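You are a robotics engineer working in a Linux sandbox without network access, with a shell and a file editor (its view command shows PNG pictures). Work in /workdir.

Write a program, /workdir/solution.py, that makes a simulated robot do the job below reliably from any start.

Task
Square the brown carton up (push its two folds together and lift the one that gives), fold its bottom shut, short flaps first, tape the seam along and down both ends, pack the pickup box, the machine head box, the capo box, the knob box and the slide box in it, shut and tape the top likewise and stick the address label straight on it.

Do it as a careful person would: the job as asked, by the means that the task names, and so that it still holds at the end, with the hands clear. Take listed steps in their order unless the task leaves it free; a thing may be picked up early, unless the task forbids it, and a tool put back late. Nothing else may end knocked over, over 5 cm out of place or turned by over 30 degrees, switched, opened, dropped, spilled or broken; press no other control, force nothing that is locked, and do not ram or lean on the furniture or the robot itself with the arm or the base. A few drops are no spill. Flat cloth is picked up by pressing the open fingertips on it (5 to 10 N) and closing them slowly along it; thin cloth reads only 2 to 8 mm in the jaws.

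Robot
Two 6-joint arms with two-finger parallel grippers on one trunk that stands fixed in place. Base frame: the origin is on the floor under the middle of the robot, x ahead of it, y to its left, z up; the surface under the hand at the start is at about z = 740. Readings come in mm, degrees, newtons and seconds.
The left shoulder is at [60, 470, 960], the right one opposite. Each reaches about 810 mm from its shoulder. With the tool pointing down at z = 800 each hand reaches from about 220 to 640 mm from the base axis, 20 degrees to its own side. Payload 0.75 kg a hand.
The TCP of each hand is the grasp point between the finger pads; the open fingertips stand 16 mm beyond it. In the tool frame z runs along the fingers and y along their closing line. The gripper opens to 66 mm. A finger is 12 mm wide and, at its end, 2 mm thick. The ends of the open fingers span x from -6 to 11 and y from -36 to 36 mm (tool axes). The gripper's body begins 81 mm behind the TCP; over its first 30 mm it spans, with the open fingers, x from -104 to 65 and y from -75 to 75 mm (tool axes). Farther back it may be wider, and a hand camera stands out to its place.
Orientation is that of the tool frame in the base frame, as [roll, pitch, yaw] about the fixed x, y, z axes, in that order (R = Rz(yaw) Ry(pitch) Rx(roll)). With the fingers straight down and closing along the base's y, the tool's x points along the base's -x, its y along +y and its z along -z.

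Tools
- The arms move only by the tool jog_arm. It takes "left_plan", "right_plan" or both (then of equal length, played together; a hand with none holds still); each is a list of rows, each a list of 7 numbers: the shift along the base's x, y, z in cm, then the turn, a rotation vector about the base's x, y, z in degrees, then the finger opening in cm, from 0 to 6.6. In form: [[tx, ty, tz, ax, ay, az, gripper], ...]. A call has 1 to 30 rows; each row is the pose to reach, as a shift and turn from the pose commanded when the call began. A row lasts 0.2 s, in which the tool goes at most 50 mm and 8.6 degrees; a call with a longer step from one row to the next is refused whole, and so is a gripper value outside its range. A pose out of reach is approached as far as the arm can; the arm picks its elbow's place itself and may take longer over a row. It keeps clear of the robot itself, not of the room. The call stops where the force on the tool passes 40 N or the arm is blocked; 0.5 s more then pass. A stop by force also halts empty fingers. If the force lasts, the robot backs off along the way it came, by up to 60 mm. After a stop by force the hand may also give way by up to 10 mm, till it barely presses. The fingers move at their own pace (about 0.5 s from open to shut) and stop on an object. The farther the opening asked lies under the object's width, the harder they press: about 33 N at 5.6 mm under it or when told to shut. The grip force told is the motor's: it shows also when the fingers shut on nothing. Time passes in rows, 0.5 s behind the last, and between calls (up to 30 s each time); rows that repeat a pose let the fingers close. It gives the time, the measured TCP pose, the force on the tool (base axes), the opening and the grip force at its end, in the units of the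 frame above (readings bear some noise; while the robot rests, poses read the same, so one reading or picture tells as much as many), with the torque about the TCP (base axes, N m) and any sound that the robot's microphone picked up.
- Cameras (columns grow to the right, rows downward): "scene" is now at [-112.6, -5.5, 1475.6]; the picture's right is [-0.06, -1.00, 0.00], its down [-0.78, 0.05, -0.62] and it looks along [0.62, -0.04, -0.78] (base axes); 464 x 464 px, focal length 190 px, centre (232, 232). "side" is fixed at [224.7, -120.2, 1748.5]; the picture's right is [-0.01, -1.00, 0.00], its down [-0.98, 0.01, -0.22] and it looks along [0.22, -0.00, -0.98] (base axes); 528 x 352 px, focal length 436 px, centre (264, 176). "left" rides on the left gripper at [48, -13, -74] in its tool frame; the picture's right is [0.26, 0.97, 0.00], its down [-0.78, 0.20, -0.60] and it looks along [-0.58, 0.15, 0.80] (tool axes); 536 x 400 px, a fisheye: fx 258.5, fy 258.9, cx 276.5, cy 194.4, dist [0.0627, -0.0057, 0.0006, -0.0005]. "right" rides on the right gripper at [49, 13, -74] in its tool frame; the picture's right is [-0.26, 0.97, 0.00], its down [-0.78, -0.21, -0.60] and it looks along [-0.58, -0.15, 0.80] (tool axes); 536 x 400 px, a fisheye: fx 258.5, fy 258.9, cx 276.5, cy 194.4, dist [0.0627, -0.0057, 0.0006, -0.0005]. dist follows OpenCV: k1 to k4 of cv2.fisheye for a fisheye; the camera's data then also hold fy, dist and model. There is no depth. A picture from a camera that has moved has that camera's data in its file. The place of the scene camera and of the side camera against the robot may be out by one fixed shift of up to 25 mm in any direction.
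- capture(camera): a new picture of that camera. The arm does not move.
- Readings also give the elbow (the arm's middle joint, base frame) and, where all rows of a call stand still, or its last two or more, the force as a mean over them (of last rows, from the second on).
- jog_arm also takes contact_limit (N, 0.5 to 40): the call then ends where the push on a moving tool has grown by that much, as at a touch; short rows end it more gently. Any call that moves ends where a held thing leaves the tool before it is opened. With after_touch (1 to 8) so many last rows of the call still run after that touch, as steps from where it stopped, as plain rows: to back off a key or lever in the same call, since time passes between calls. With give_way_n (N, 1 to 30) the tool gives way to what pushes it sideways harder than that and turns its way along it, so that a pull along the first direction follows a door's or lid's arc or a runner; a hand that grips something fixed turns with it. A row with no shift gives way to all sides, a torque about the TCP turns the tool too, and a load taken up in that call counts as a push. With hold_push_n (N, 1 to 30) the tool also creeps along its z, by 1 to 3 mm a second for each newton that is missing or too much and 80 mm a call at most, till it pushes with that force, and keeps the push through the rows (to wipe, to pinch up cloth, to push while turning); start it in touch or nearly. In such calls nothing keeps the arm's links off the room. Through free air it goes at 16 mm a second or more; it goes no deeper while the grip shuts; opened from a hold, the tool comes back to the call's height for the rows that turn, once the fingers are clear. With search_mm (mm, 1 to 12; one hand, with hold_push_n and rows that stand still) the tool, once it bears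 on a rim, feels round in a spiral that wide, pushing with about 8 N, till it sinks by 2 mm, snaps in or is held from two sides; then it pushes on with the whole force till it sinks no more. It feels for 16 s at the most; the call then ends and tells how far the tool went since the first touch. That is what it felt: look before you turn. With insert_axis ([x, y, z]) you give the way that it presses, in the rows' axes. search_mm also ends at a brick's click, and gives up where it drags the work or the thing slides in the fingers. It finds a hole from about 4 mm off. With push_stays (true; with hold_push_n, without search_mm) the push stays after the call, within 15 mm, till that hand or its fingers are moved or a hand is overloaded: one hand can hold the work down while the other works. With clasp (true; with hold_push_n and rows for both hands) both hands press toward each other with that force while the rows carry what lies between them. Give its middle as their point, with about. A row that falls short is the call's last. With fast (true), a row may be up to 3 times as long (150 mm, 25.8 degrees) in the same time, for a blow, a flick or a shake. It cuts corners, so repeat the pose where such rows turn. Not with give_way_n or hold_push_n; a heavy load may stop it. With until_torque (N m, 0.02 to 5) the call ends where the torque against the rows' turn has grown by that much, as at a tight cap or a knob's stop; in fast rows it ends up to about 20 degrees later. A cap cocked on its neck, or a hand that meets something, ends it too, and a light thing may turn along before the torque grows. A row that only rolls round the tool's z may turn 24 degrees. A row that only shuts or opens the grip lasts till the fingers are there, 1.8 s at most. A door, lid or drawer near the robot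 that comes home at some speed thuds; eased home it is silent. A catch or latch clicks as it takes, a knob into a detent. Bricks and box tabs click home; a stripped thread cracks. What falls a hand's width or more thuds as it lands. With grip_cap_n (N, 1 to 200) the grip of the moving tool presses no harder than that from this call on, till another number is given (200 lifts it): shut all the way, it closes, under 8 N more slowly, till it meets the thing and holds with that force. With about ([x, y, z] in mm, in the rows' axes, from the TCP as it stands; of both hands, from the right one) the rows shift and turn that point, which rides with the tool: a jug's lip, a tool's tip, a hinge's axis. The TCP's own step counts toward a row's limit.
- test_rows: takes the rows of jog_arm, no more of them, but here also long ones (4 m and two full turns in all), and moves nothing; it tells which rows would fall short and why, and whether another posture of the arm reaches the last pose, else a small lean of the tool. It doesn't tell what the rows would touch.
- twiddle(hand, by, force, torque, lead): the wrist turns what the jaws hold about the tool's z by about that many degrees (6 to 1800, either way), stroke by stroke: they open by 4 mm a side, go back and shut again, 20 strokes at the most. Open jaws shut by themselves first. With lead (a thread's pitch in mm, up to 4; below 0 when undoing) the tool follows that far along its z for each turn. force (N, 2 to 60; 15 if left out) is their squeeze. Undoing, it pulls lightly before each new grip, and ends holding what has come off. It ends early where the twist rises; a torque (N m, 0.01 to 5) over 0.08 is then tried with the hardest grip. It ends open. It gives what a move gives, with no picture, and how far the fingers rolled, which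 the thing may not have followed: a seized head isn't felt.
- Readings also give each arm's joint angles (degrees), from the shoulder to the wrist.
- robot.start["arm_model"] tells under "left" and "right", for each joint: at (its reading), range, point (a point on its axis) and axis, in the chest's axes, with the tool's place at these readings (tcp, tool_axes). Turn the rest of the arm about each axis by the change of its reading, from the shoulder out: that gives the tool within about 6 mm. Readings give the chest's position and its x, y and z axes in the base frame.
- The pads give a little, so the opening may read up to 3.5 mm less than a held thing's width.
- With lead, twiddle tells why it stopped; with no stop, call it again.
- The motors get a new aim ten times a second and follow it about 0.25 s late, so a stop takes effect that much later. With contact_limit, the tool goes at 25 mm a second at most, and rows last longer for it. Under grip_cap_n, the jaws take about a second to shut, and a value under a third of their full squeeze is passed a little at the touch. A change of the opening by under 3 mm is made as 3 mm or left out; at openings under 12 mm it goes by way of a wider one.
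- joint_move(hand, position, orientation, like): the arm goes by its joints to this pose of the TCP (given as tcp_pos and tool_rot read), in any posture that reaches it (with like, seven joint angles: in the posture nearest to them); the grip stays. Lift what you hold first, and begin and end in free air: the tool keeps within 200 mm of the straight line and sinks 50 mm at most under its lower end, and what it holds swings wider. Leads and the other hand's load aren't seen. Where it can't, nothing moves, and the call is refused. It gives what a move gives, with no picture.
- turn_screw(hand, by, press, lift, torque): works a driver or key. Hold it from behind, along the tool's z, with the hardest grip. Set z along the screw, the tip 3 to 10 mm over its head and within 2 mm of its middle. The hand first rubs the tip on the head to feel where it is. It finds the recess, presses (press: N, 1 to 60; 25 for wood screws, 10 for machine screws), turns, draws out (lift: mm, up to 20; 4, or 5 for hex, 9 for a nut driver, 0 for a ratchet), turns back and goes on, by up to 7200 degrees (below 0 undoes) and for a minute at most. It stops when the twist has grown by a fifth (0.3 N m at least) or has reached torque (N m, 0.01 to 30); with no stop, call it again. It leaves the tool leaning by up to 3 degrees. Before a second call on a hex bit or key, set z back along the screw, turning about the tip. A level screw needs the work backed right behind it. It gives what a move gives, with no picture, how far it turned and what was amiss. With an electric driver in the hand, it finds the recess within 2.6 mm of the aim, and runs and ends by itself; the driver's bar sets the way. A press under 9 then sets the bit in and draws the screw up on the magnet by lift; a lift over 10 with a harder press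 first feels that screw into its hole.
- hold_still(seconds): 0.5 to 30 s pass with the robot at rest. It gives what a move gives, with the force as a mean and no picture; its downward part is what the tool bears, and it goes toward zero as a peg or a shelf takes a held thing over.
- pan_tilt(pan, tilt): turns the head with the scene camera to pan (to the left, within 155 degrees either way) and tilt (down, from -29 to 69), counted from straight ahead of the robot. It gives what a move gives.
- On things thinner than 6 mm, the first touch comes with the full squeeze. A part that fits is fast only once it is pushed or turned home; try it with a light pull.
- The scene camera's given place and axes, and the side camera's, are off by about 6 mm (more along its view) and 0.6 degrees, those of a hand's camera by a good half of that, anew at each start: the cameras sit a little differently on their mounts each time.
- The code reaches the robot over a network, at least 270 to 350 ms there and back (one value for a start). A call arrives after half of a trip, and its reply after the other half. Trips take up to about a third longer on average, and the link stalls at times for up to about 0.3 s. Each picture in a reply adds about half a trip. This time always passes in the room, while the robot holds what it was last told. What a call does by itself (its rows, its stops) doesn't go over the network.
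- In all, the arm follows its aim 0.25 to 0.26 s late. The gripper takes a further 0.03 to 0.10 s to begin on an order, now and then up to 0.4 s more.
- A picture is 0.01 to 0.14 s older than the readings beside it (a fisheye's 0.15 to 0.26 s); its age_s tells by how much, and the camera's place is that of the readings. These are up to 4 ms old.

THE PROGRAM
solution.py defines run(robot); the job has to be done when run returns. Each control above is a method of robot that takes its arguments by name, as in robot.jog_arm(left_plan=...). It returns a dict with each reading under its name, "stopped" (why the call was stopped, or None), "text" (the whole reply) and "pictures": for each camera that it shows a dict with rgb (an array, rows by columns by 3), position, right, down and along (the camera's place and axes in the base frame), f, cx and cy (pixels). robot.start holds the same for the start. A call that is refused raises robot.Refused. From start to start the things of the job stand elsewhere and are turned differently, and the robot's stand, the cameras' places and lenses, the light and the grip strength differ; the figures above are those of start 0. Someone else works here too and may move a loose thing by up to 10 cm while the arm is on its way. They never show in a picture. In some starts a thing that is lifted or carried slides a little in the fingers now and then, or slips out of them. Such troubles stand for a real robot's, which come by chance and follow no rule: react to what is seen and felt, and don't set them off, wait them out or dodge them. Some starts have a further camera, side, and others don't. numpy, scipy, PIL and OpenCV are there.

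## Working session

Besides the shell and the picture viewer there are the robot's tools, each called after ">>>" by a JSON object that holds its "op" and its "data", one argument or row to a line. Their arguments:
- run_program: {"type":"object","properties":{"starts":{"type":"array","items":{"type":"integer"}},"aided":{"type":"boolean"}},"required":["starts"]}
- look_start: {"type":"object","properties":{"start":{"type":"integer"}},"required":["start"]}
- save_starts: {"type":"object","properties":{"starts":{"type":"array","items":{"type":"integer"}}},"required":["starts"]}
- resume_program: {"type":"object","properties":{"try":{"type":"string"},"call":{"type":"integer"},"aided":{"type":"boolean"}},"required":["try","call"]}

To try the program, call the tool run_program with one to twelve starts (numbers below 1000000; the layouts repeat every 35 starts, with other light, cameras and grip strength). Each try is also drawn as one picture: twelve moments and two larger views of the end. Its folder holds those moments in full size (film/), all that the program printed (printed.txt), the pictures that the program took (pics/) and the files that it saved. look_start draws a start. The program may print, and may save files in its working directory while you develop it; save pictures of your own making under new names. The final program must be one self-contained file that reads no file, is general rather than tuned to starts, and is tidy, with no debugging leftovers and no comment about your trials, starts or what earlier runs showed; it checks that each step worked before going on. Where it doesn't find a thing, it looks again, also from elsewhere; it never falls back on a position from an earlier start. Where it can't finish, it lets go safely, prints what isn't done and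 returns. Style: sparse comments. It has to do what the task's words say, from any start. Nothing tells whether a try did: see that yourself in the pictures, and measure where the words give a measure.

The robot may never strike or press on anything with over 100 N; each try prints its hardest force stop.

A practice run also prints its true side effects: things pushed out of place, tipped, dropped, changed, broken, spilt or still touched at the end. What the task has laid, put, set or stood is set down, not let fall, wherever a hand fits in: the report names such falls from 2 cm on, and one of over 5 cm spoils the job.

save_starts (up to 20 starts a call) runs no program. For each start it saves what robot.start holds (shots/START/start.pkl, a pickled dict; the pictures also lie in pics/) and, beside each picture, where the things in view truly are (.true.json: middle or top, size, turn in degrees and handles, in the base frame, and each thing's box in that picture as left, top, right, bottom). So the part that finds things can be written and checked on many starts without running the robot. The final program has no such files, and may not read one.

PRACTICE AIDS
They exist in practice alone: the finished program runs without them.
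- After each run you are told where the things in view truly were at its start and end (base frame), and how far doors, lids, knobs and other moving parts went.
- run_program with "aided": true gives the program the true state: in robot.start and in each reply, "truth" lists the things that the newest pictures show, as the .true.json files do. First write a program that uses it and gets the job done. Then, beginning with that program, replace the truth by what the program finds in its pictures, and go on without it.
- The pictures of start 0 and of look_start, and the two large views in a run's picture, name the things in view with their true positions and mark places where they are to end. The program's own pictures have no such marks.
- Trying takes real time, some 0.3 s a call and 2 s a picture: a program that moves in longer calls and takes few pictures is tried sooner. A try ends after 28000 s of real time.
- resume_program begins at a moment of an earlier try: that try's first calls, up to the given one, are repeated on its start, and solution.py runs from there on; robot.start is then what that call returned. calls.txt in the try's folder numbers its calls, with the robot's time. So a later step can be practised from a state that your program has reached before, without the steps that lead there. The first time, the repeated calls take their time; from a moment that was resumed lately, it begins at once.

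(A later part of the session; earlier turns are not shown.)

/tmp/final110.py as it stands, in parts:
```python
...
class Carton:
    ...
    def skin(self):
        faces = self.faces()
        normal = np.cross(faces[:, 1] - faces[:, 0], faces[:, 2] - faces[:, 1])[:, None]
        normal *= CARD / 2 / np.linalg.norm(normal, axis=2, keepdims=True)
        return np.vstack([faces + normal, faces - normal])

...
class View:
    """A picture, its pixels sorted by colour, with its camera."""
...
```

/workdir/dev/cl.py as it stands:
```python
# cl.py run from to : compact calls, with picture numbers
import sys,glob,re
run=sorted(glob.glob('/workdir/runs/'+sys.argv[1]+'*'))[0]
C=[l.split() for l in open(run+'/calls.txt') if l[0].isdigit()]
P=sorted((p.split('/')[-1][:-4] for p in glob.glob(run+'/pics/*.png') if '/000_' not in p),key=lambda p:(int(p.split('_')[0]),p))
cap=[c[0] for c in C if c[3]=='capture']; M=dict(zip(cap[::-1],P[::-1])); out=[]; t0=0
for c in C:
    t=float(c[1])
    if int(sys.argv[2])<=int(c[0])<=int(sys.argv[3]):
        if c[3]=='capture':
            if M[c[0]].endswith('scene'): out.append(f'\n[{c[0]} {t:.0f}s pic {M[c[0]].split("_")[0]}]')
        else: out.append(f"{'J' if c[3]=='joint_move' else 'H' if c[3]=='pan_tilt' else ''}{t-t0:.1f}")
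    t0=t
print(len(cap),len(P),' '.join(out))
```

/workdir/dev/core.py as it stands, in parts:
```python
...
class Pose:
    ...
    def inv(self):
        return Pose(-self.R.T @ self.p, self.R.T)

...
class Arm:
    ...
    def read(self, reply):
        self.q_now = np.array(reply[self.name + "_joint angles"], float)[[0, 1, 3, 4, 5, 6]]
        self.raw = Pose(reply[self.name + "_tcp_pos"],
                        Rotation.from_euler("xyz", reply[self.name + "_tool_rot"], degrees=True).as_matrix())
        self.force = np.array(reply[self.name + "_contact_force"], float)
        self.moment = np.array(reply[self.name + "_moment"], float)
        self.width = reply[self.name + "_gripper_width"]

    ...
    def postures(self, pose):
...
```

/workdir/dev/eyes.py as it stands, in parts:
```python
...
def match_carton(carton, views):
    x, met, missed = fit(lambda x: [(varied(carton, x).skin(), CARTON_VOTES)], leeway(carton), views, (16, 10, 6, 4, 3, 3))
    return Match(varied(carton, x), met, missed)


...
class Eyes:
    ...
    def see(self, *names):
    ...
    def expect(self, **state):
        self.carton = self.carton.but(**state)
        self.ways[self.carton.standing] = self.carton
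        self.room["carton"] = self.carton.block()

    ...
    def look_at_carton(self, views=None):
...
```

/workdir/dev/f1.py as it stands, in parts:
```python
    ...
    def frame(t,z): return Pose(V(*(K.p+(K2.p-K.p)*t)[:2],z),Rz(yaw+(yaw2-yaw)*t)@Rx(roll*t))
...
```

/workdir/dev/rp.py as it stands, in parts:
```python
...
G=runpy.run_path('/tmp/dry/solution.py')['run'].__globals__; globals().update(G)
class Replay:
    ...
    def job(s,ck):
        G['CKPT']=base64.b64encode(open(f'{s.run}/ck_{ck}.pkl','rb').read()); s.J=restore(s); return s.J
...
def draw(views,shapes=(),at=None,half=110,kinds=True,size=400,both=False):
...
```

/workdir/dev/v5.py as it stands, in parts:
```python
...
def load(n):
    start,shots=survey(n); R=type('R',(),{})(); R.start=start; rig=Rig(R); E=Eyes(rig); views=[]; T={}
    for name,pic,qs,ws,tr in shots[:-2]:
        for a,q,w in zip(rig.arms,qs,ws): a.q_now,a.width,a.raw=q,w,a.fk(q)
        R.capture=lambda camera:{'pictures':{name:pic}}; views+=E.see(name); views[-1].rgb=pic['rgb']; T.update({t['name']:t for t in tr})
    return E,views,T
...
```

```bash
cd /workdir; cat runs/110_start109/printed.txt | cut -c1-160; ls runs/110_start109/pics/*.png | sort -t/ -k4 -n | tail -3; cat dev/mo.py; python3 dev/cl.py 110_start109 1000 2000 | cut -c1-150 | tail -75
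```

```text
trying again: the long flaps aren't pressed down
trying again: the long flaps aren't pressed down
trying again: the long flaps aren't pressed down
trying again: the long flaps aren't pressed down
trying again: the long flaps aren't pressed down
trying again: the long flaps aren't pressed down
trying again: the long flaps aren't pressed down
trying again: the tape doesn't take
trying again: the long flaps aren't pressed down
trying again: the long flaps aren't pressed down
trying again: the long flaps aren't pressed down
trying again: the long flaps aren't pressed down
trying again: the long flaps aren't pressed down
Stopped: the seam isn't taped. Not done: tape the top, stick the label on.
runs/110_start109/pics/1620_side.png
runs/110_start109/pics/1621_left.png
runs/110_start109/pics/1622_right.png
# mo.py run name[:x:y:half]... -> v/a.png
import sys,glob
from PIL import Image
run=sorted(glob.glob('/workdir/runs/'+sys.argv[1]+'*'))[0]; ims=[]
for it in sys.argv[2:]:
    n,*crop=it.split(':'); p=(glob.glob(f'{run}/pics/{n}_*.png')+glob.glob(f'{run}/film/{n}*'))[0]; im=Image.open(p).convert('RGB'); print(p.split('/')[-1],end=' ')
    if crop: x,y,s=map(int,crop); im=im.crop((x-s,y-s*3//4,x+s,y+s*3//4))
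    ims.append(im.resize((480,int(480*im.size[1]/im.size[0])),Image.LANCZOS))
c=min(3,len(ims)); h=max(i.size[1] for i in ims); m=Image.new('RGB',(480*c,h*((len(ims)+c-1)//c)))
for i,im in enumerate(ims): m.paste(im,(i%c*480,i//c*h))
m.save('/workdir/v/a.png')
667 667 3.7 3.6 1.0 
[1003 1787s pic 1030] 4.6 4.2 
[1009 1798s pic 1036] 3.7 3.7 1.2 
[1016 1808s pic 1043] 4.6 1.2 1.2 1.1 4.3 
[1025 1822s pic 1052] 3.6 3.7 1.1 
[1032 1833s pic 1059] 4.7 1.0 1.0 1.2 4.2 
[1041 1847s pic 1068] 3.5 1.1 1.0 1.0 5.4 2.1 1.8 1.4 1.2 1.4 1.7 4.2 2.7 J2.3 4.1 
[1060 1884s pic 1087] 2.5 2.9 1.0 1.1 6.9 1.2 7.1 4.6 1.8 1.7 1.2 1.4 1.1 1.3 1.8 2.3 5.1 5.4 2.4 3.1 7.1 1.7 
[1086 1950s pic 1113] 1.5 1.1 6.8 1.4 1.1 1.0 1.2 1.5 6.8 2.9 
[1100 1978s pic 1127] 
[1104 1980s pic 1131] 
[1108 1983s pic 1135] 7.7 2.6 
[1113 1994s pic 1140] 2.4 1.0 1.1 
[1119 2000s pic 1146] 2.1 1.2 6.8 1.6 6.9 2.3 
[1128 2023s pic 1155] 1.3 
[1133 2026s pic 1160] 5.2 J2.2 1.1 1.0 1.0 4.3 
[1143 2043s pic 1170] 3.6 1.0 1.1 1.0 5.4 2.0 1.8 1.5 1.2 1.5 1.6 4.4 2.6 3.8 J2.7 
[1162 2080s pic 1189] 2.5 2.9 1.0 1.0 6.9 1.2 6.9 4.7 1.8 1.6 1.2 1.5 1.0 1.5 1.8 2.4 4.9 5.3 2.5 2.8 6.9 1.7 
[1188 2146s pic 1215] 1.4 1.1 1.0 1.1 7.1 1.5 1.0 1.0 1.6 1.5 6.8 2.8 
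[1204 2176s pic 1231] 
[1208 2179s pic 1235] 
[1212 2181s pic 1239] 7.7 2.7 1.0 
[1218 2194s pic 1245] 2.4 1.1 1.0 
[1224 2200s pic 1251] 2.1 1.2 6.8 1.8 7.0 2.2 
[1233 2222s pic 1260] 1.3 
[1238 2226s pic 1265] 5.2 J2.2 1.0 1.0 1.1 4.3 
[1248 2242s pic 1275] 3.6 3.6 1.1 
[1255 2253s pic 1282] 3.7 1.0 4.3 
[1262 2264s pic 1289] 3.6 3.7 1.1 
[1269 2274s pic 1296] 3.7 4.3 
[1275 2284s pic 1302] 2.9 3.6 1.1 
[1282 2293s pic 1309] 3.8 1.0 4.2 
[1289 2304s pic 1316] 3.2 2.6 6.9 2.0 
[1297 2321s pic 1324] 1.3 1.0 6.9 1.6 1.1 1.1 1.2 1.4 3.2 7.0 2.7 
[1312 2351s pic 1339] 
[1316 2354s pic 1343] 
[1320 2357s pic 1347] 7.6 2.8 
[1325 2369s pic 1352] 2.3 1.1 1.1 
[1331 2374s pic 1358] 2.1 1.4 6.9 1.6 6.9 2.2 
[1340 2397s pic 1367] 1.3 
[1345 2400s pic 1372] 3.8 1.0 1.1 1.0 4.3 
[1354 2414s pic 1381] 3.8 3.7 1.1 
[1361 2424s pic 1388] 3.8 1.0 4.2 
[1368 2435s pic 1395] 3.8 3.7 1.0 
[1375 2446s pic 1402] 3.8 4.2 
[1381 2456s pic 1408] 3.6 1.0 1.0 1.1 5.4 2.1 1.9 1.4 1.2 1.4 1.7 4.2 2.6 3.8 J2.7 
[1400 2493s pic 1427] 2.5 2.8 1.1 1.0 6.9 1.2 6.9 4.6 1.9 1.7 1.2 1.4 1.2 1.5 1.8 2.4 5.0 5.4 2.5 2.9 6.8 1.7 
[1426 2559s pic 1453] 1.5 1.2 6.8 1.4 1.0 1.0 1.2 1.7 6.8 2.7 
[1440 2586s pic 1467] 
[1444 2590s pic 1471] 
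[1448 2592s pic 1475] 7.8 2.6 1.1 1.1 
[1455 2607s pic 1482] 2.3 1.1 
[1460 2611s pic 1487] 2.1 1.7 6.9 1.7 6.8 2.0 
[1469 2634s pic 1496] 1.6 
[1474 2638s pic 1501] 5.4 J2.2 1.0 1.0 1.1 4.2 
[1484 2654s pic 1511] 3.7 3.7 1.1 
[1491 2665s pic 1518] 3.8 1.0 4.3 
[1498 2676s pic 1525] 3.7 3.7 1.0 
[1505 2686s pic 1532] 3.7 1.2 1.0 1.1 4.2 
[1514 2700s pic 1541] 3.0 3.6 1.1 
[1521 2709s pic 1548] 3.8 4.2 
[1527 2719s pic 1554] 3.5 1.2 1.1 1.0 5.5 2.1 1.9 1.4 1.2 1.5 1.6 4.3 2.6 3.8 J2.7 
[1546 2757s pic 1573] 2.7 2.9 1.0 1.0 6.9 1.2 6.9 4.8 1.8 1.6 1.3 1.4 1.0 1.5 1.8 2.3 1.7 6.8 4.2 2.4 2.9 J1.0 6.9 1.5 J1.0 
[1575 2827s pic 1602] 1.4 J1.0 1.1 1.0 1.1 6.8 1.7 1.0 1.2 1.2 1.6 6.9 2.6 
[1592 2858s pic 1619] 2.2 1.0
```

```bash
cd /workdir; python3 dev/mo.py 110_start109 1036 1037 1038 1039 1131 1132 1133 1134 1135 | head; ls runs/110_start109/pics | grep "^113[0-9].*png" | tr '\n' ' '
```

```text
1036_scene.png 1037_side.png 1038_left.png 1039_right.png 1131_scene.png 1132_side.png 1133_left.png 1134_right.png 1135_scene.png 1130_right.png 1131_scene.png 1132_side.png 1133_left.png 1134_right.png 1135_scene.png 1136_side.png 1137_right.png 
```

View /workdir/v/a.png

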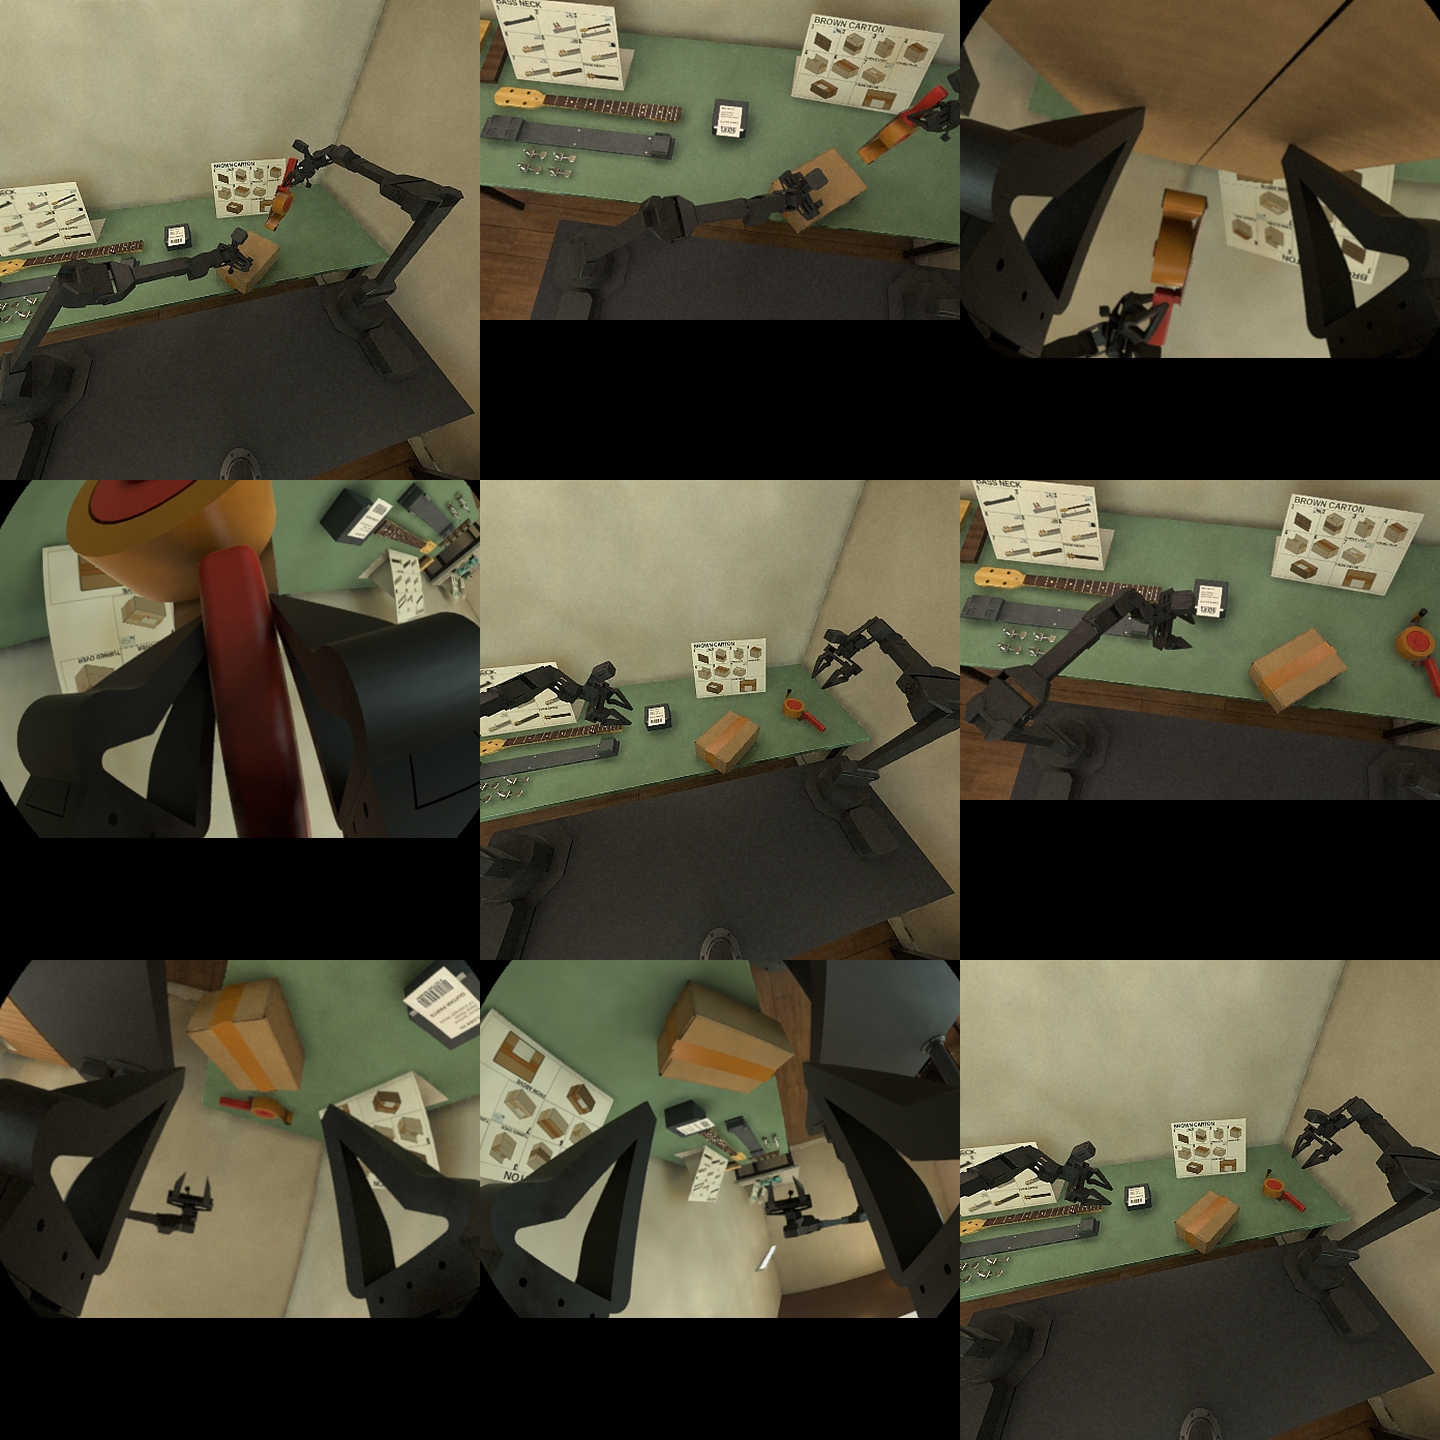

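```bash
cd /workdir; cat > /tmp/t.py <<'E'
exec(open('/workdir/dev/rp.py').read())
R=Replay('111_start109'); J=R.job(11); E=J.eyes
ns=[n for n in sorted(R.L) if n>R.n]
rel={}
for n in ns[:12]:
    v,=R.views(n)
    if v.name in E.arms: rel[v.name]=(v.tool.inv()@v.given)
def pics(first,width=(66,66),qs={}):
    fs=[glob.glob(f'/workdir/runs/110_start109/pics/{first+k}_*.png')[0] for k in range(4)]; D={}
    for p in fs:
        d=json.load(open(p[:-3]+'json')); d['rgb']=np.array(Image.open(p).convert('RGB')); D[p.split('_')[-1][:-4]]=d
    for a,w in zip(J.rig.arms,width):
        v=View(a.name,D[a.name],E.tints[a.name]); a.raw=v.given@rel[a.name].inv(); o,s=a.offset,a.shift; a.offset,a.shift=o*0,s*0
        ps=a.postures(a.raw); a.q=a.q_now=min(ps,key=lambda q:abs(q[3])); a.offset,a.shift=o,s; a.width=w
    R.capture=lambda camera:{'pictures':{camera:D[camera]}}
    return E.see()
G['check']=lambda *a:None; G['log']=print
for first,w in ((1036,(66,22)),(1131,(66,66))):
    views=pics(first,w); E.expect(flaps=(90,90,90,90)); c=E.look_at_carton(views); m=match_carton(c,views); print(c.frame.p,c.frame.yaw,c.flaps,m.share)
    E.expect(flaps=(90,90,90,90)); m=match_carton(E.carton,views); print(m.thing.flaps,m.share)
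    if first==int(sys.argv[1]): draw(views,[c.skin()],at=c.frame.p,half=230,both=True,size=380)
E
python3 /tmp/t.py 1131
```

```text
Traceback (most recent call last):
  File "/tmp/t.py", line 19, in <module>
    views=pics(first,w); E.expect(flaps=(90,90,90,90)); c=E.look_at_carton(views); m=match_carton(c,views); print(c.frame.p,c.frame.yaw,c.flaps,m.share)
  File "/tmp/t.py", line 13, in pics
    v=View(a.name,D[a.name],E.tints[a.name]); a.raw=v.given@rel[a.name].inv(); o,s=a.offset,a.shift; a.offset,a.shift=o*0,s*0
                                                            ~~~^^^^^^^^
KeyError: 'left'
```

View /workdir/v/a.png

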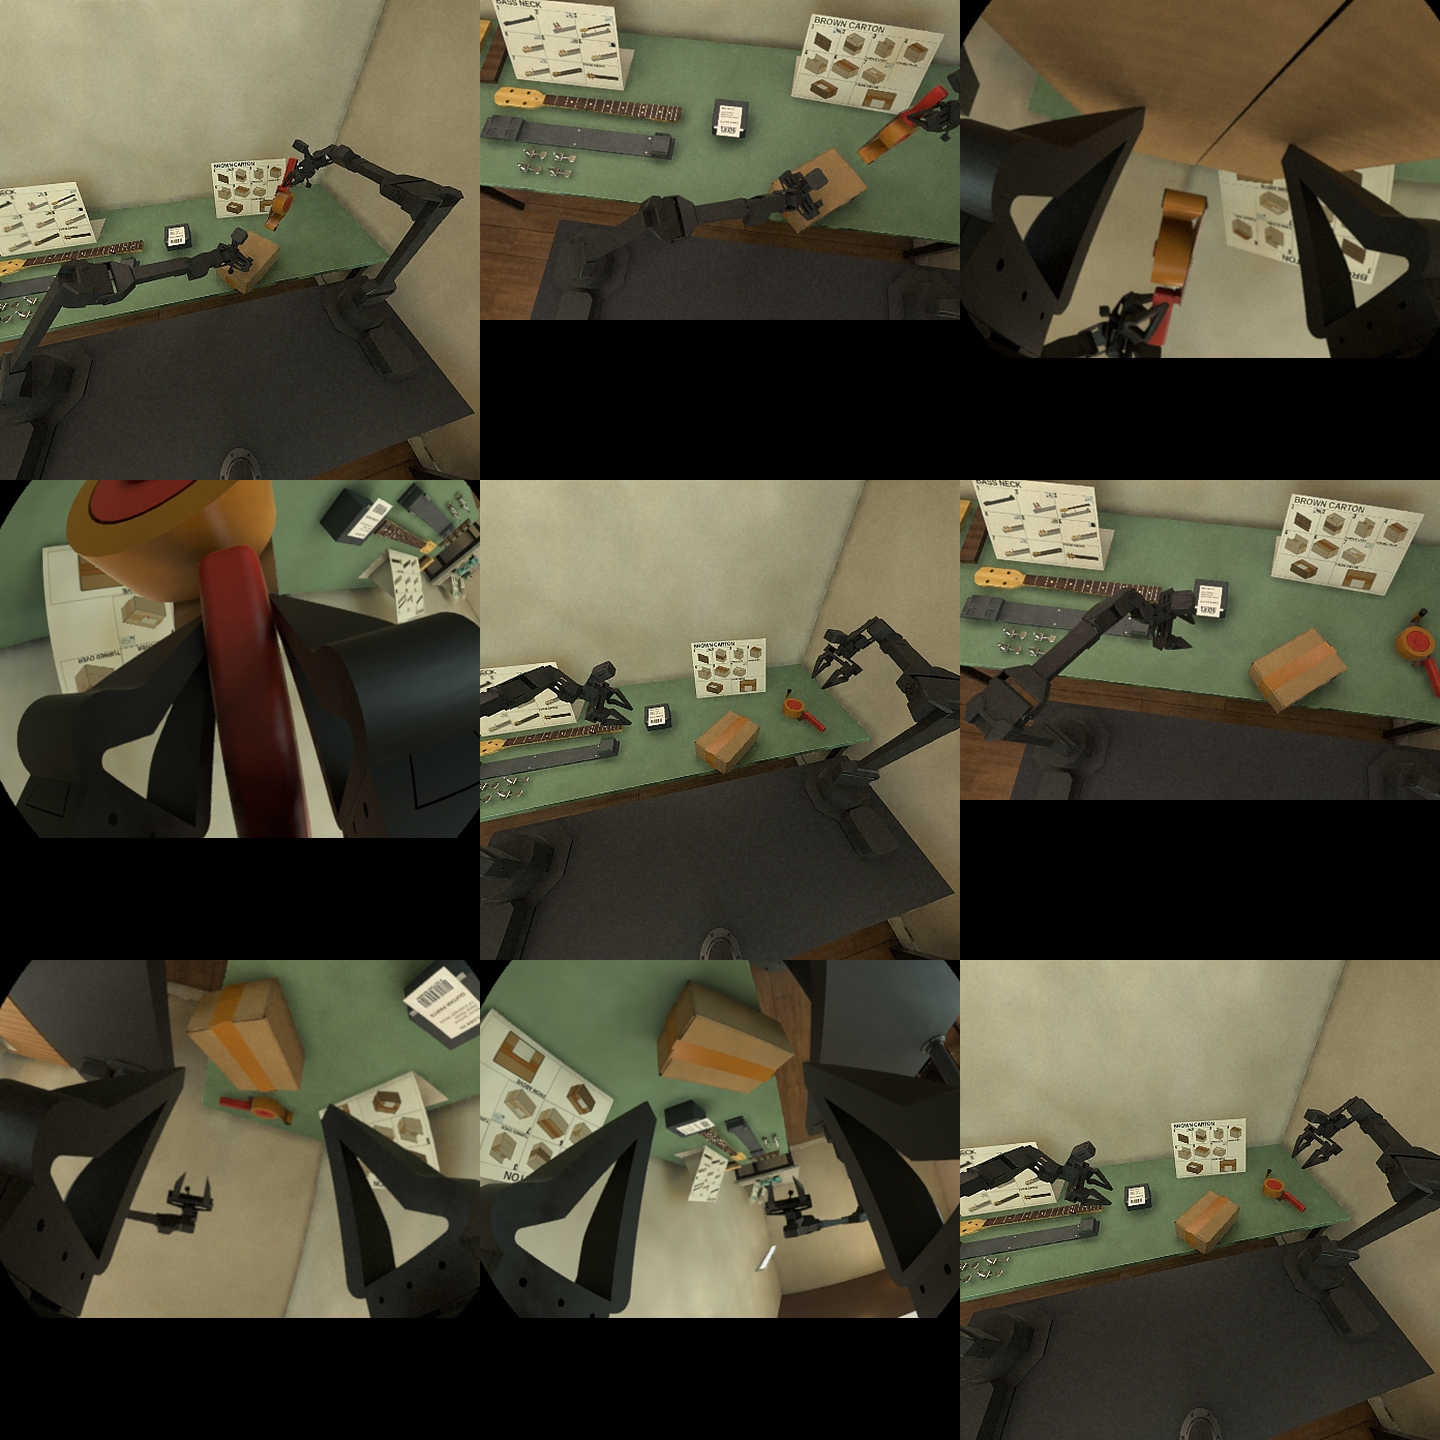

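```bash
cd /workdir; ls dev; cat /tmp/t.py; grep -n "def seam_taped" -A48 dev/job.py | head -90
```

```text
aid.py
base.py
bench.py
cam.py
cart.py
ck.py
cl.py
clasp.py
col.py
core.py
d.sh
da.sh
dbg.py
dry.py
eyes.py
f1.py
f2.py
f3.py
f4.py
feas.py
first.py
flap.py
gcov.py
gp.py
gunlib.py
gunpos.py
guns.pkl
head.py
job.py
kin.py
l.sh
lay.py
lib0.py
main.py
mk.sh
mo.py
mont.py
moved.py
off.py
old
ortho.py
p.sh
pic.py
pics.sh
plans.py
q.sh
rp.py
sight.py
stub.py
t1.py
t2.py
t3.py
t4.py
t5.py
t6.py
things.py
tidy.py
tl.sh
v1.py
v2.py
v3.py
v4.py
v5.py
v6.py
v7.py
v8.py
v9.py
x1.py
x2.py
x3.py
exec(open('/workdir/dev/rp.py').read())
R=Replay('111_start109'); J=R.job(11); E=J.eyes
ns=[n for n in sorted(R.L) if n>R.n]
rel={}
for n in ns[:12]:
    v,=R.views(n)
    if v.name in E.arms: rel[v.name]=(v.tool.inv()@v.given)
def pics(first,width=(66,66),qs={}):
    fs=[glob.glob(f'/workdir/runs/110_start109/pics/{first+k}_*.png')[0] for k in range(4)]; D={}
    for p in fs:
        d=json.load(open(p[:-3]+'json')); d['rgb']=np.array(Image.open(p).convert('RGB')); D[p.split('_')[-1][:-4]]=d
    for a,w in zip(J.rig.arms,width):
        v=View(a.name,D[a.name],E.tints[a.name]); a.raw=v.given@rel[a.name].inv(); o,s=a.offset,a.shift; a.offset,a.shift=o*0,s*0
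        ps=a.postures(a.raw); a.q=a.q_now=min(ps,key=lambda q:abs(q[3])); a.offset,a.shift=o,s; a.width=w
    R.capture=lambda camera:{'pictures':{camera:D[camera]}}
    return E.see()
G['check']=lambda *a:None; G['log']=print
for first,w in ((1036,(66,22)),(1131,(66,66))):
    views=pics(first,w); E.expect(flaps=(90,90,90,90)); c=E.look_at_carton(views); m=match_carton(c,views); print(c.frame.p,c.frame.yaw,c.flaps,m.share)
    E.expect(flaps=(90,90,90,90)); m=match_carton(E.carton,views); print(m.thing.flaps,m.share)
    if first==int(sys.argv[1]): draw(views,[c.skin()],at=c.frame.p,half=230,both=True,size=380)
```

```bash
cd /workdir; grep -n "    def " dev/job.py | head -120; wc -l dev/*.py
```

```text
18:    def __init__(self, robot):
27:    def carton(self):
31:    def claimed(self):
34:    def steps(self):
41:    def do(self, step):
44:    def let_go(self):
61:    def retry(self, action, times, failure):
74:    def draw_back(self):
84:    def together(self, ways, **options):
89:    def feel(self, poses, push):
101:    def bear_on(self, arm, deepest, push):
108:    def heard(self):
113:    def outline(self, pose, size, ends=0.0, sides=0.0):
118:    def spots(self, name, centre, claimed):
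134:    def reachable(self, arm, tool, name, limit=28, ignore=(), height=85):
137:    def pickable(self, name, arm, box=None, limit=28, packing=False):
148:    def pick(self, name, arm, hold):
173:    def set_down(self, name, arm, hold, goal, ignore=()):
193:    def carry(self, name, arm, hold, goal, ignore=()):
213:    def relocate(self, name, centre, suits=None, anywhere=False):
227:    def rakes(self, name):
240:    def rake(self, name):
260:    def clear(self, views=None):
264:        def step(attempt):
276:    def site(self, name, spots, sweep, tasks):
302:    def lay_out(self):
306:        def standing(spot):
336:    def make_room(self):
341:        def step(attempt):
349:    def drag(self, start, goal, turning):
368:    def square(self):
369:        def step(attempt):
382:    def approach(self, arm, plans, grip):
388:    def skim(self, arm, near, down, ahead, height):
397:    def set_stop(self):
405:    def prise(self, stop, attempt):
425:    def crease(self, stop):
452:    def swings(self, carton, goal):
456:        def cost(swerve):
467:    def swing(self, carton, goal):
491:    def upend(self):
492:        def step(_):
502:    def clasp(self, start, end, quarter=0):
521:    def find_carton(self):
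543:    def turn_on_side(self):
544:        def step(_):
554:    def spread(self):
557:        def step(_):
570:    def fold_shut(self):
574:        def step(attempt):
592:    def fold_short(self, depth):
608:    def fold_long(self, arm):
619:    def can_hoist(self, gun, limit):
622:    def gun_moves(self, gun):
649:    def gun_move(self, gun):
656:    def ready_gun(self):
681:    def fetch_gun(self):
702:    def carry_gun(self, hold):
708:    def has_gun(self):
716:    def return_gun(self, _=0):
723:        def plans():
746:    def tape(self):
747:        def step(attempt):
765:    def tape_way(self):
769:    def start_tape(self, attempt):
806:    def run_tape(self):
810:        def roll(poses, step):
847:    def pack(self):
854:    def pack_box(self, name):
860:        def goal(watcher=None):
883:    def label(self):
888:    def plan_label(self, label):
903:    def peel(self, attempt):
919:    def lay(self, _):
939:    def smooth(self, attempt):
   117 dev/aid.py
   593 dev/base.py
    24 dev/bench.py
    24 dev/cam.py
    15 dev/cart.py
     8 dev/ck.py
    14 dev/cl.py
    22 dev/clasp.py
    35 dev/col.py
   546 dev/core.py
    10 dev/dbg.py
    49 dev/dry.py
   530 dev/eyes.py
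    24 dev/f1.py
     6 dev/f2.py
     8 dev/f3.py
    17 dev/f4.py
    19 dev/feas.py
     1 dev/first.py
    52 dev/flap.py
    28 dev/gcov.py
     8 dev/gp.py
    15 dev/gunlib.py
    15 dev/gunpos.py
     4 dev/head.py
   948 dev/job.py
    32 dev/kin.py
    30 dev/lay.py
    48 dev/lib0.py
    13 dev/main.py
    11 dev/mo.py
    18 dev/mont.py
    17 dev/moved.py
    12 dev/off.py
    17 dev/ortho.py
    18 dev/pic.py
   289 dev/plans.py
    47 dev/rp.py
   162 dev/sight.py
    54 dev/stub.py
     4 dev/t1.py
     4 dev/t2.py
    12 dev/t3.py
    12 dev/t4.py
     5 dev/t5.py
    29 dev/t6.py
   101 dev/things.py
    15 dev/tidy.py
    10 dev/v1.py
    48 dev/v2.py
    17 dev/v3.py
    21 dev/v4.py
    14 dev/v5.py
    12 dev/v6.py
    21 dev/v7.py
     6 dev/v8.py
    10 dev/v9.py
     5 dev/x1.py
    18 dev/x2.py
     1 dev/x3.py
  4265 total
```

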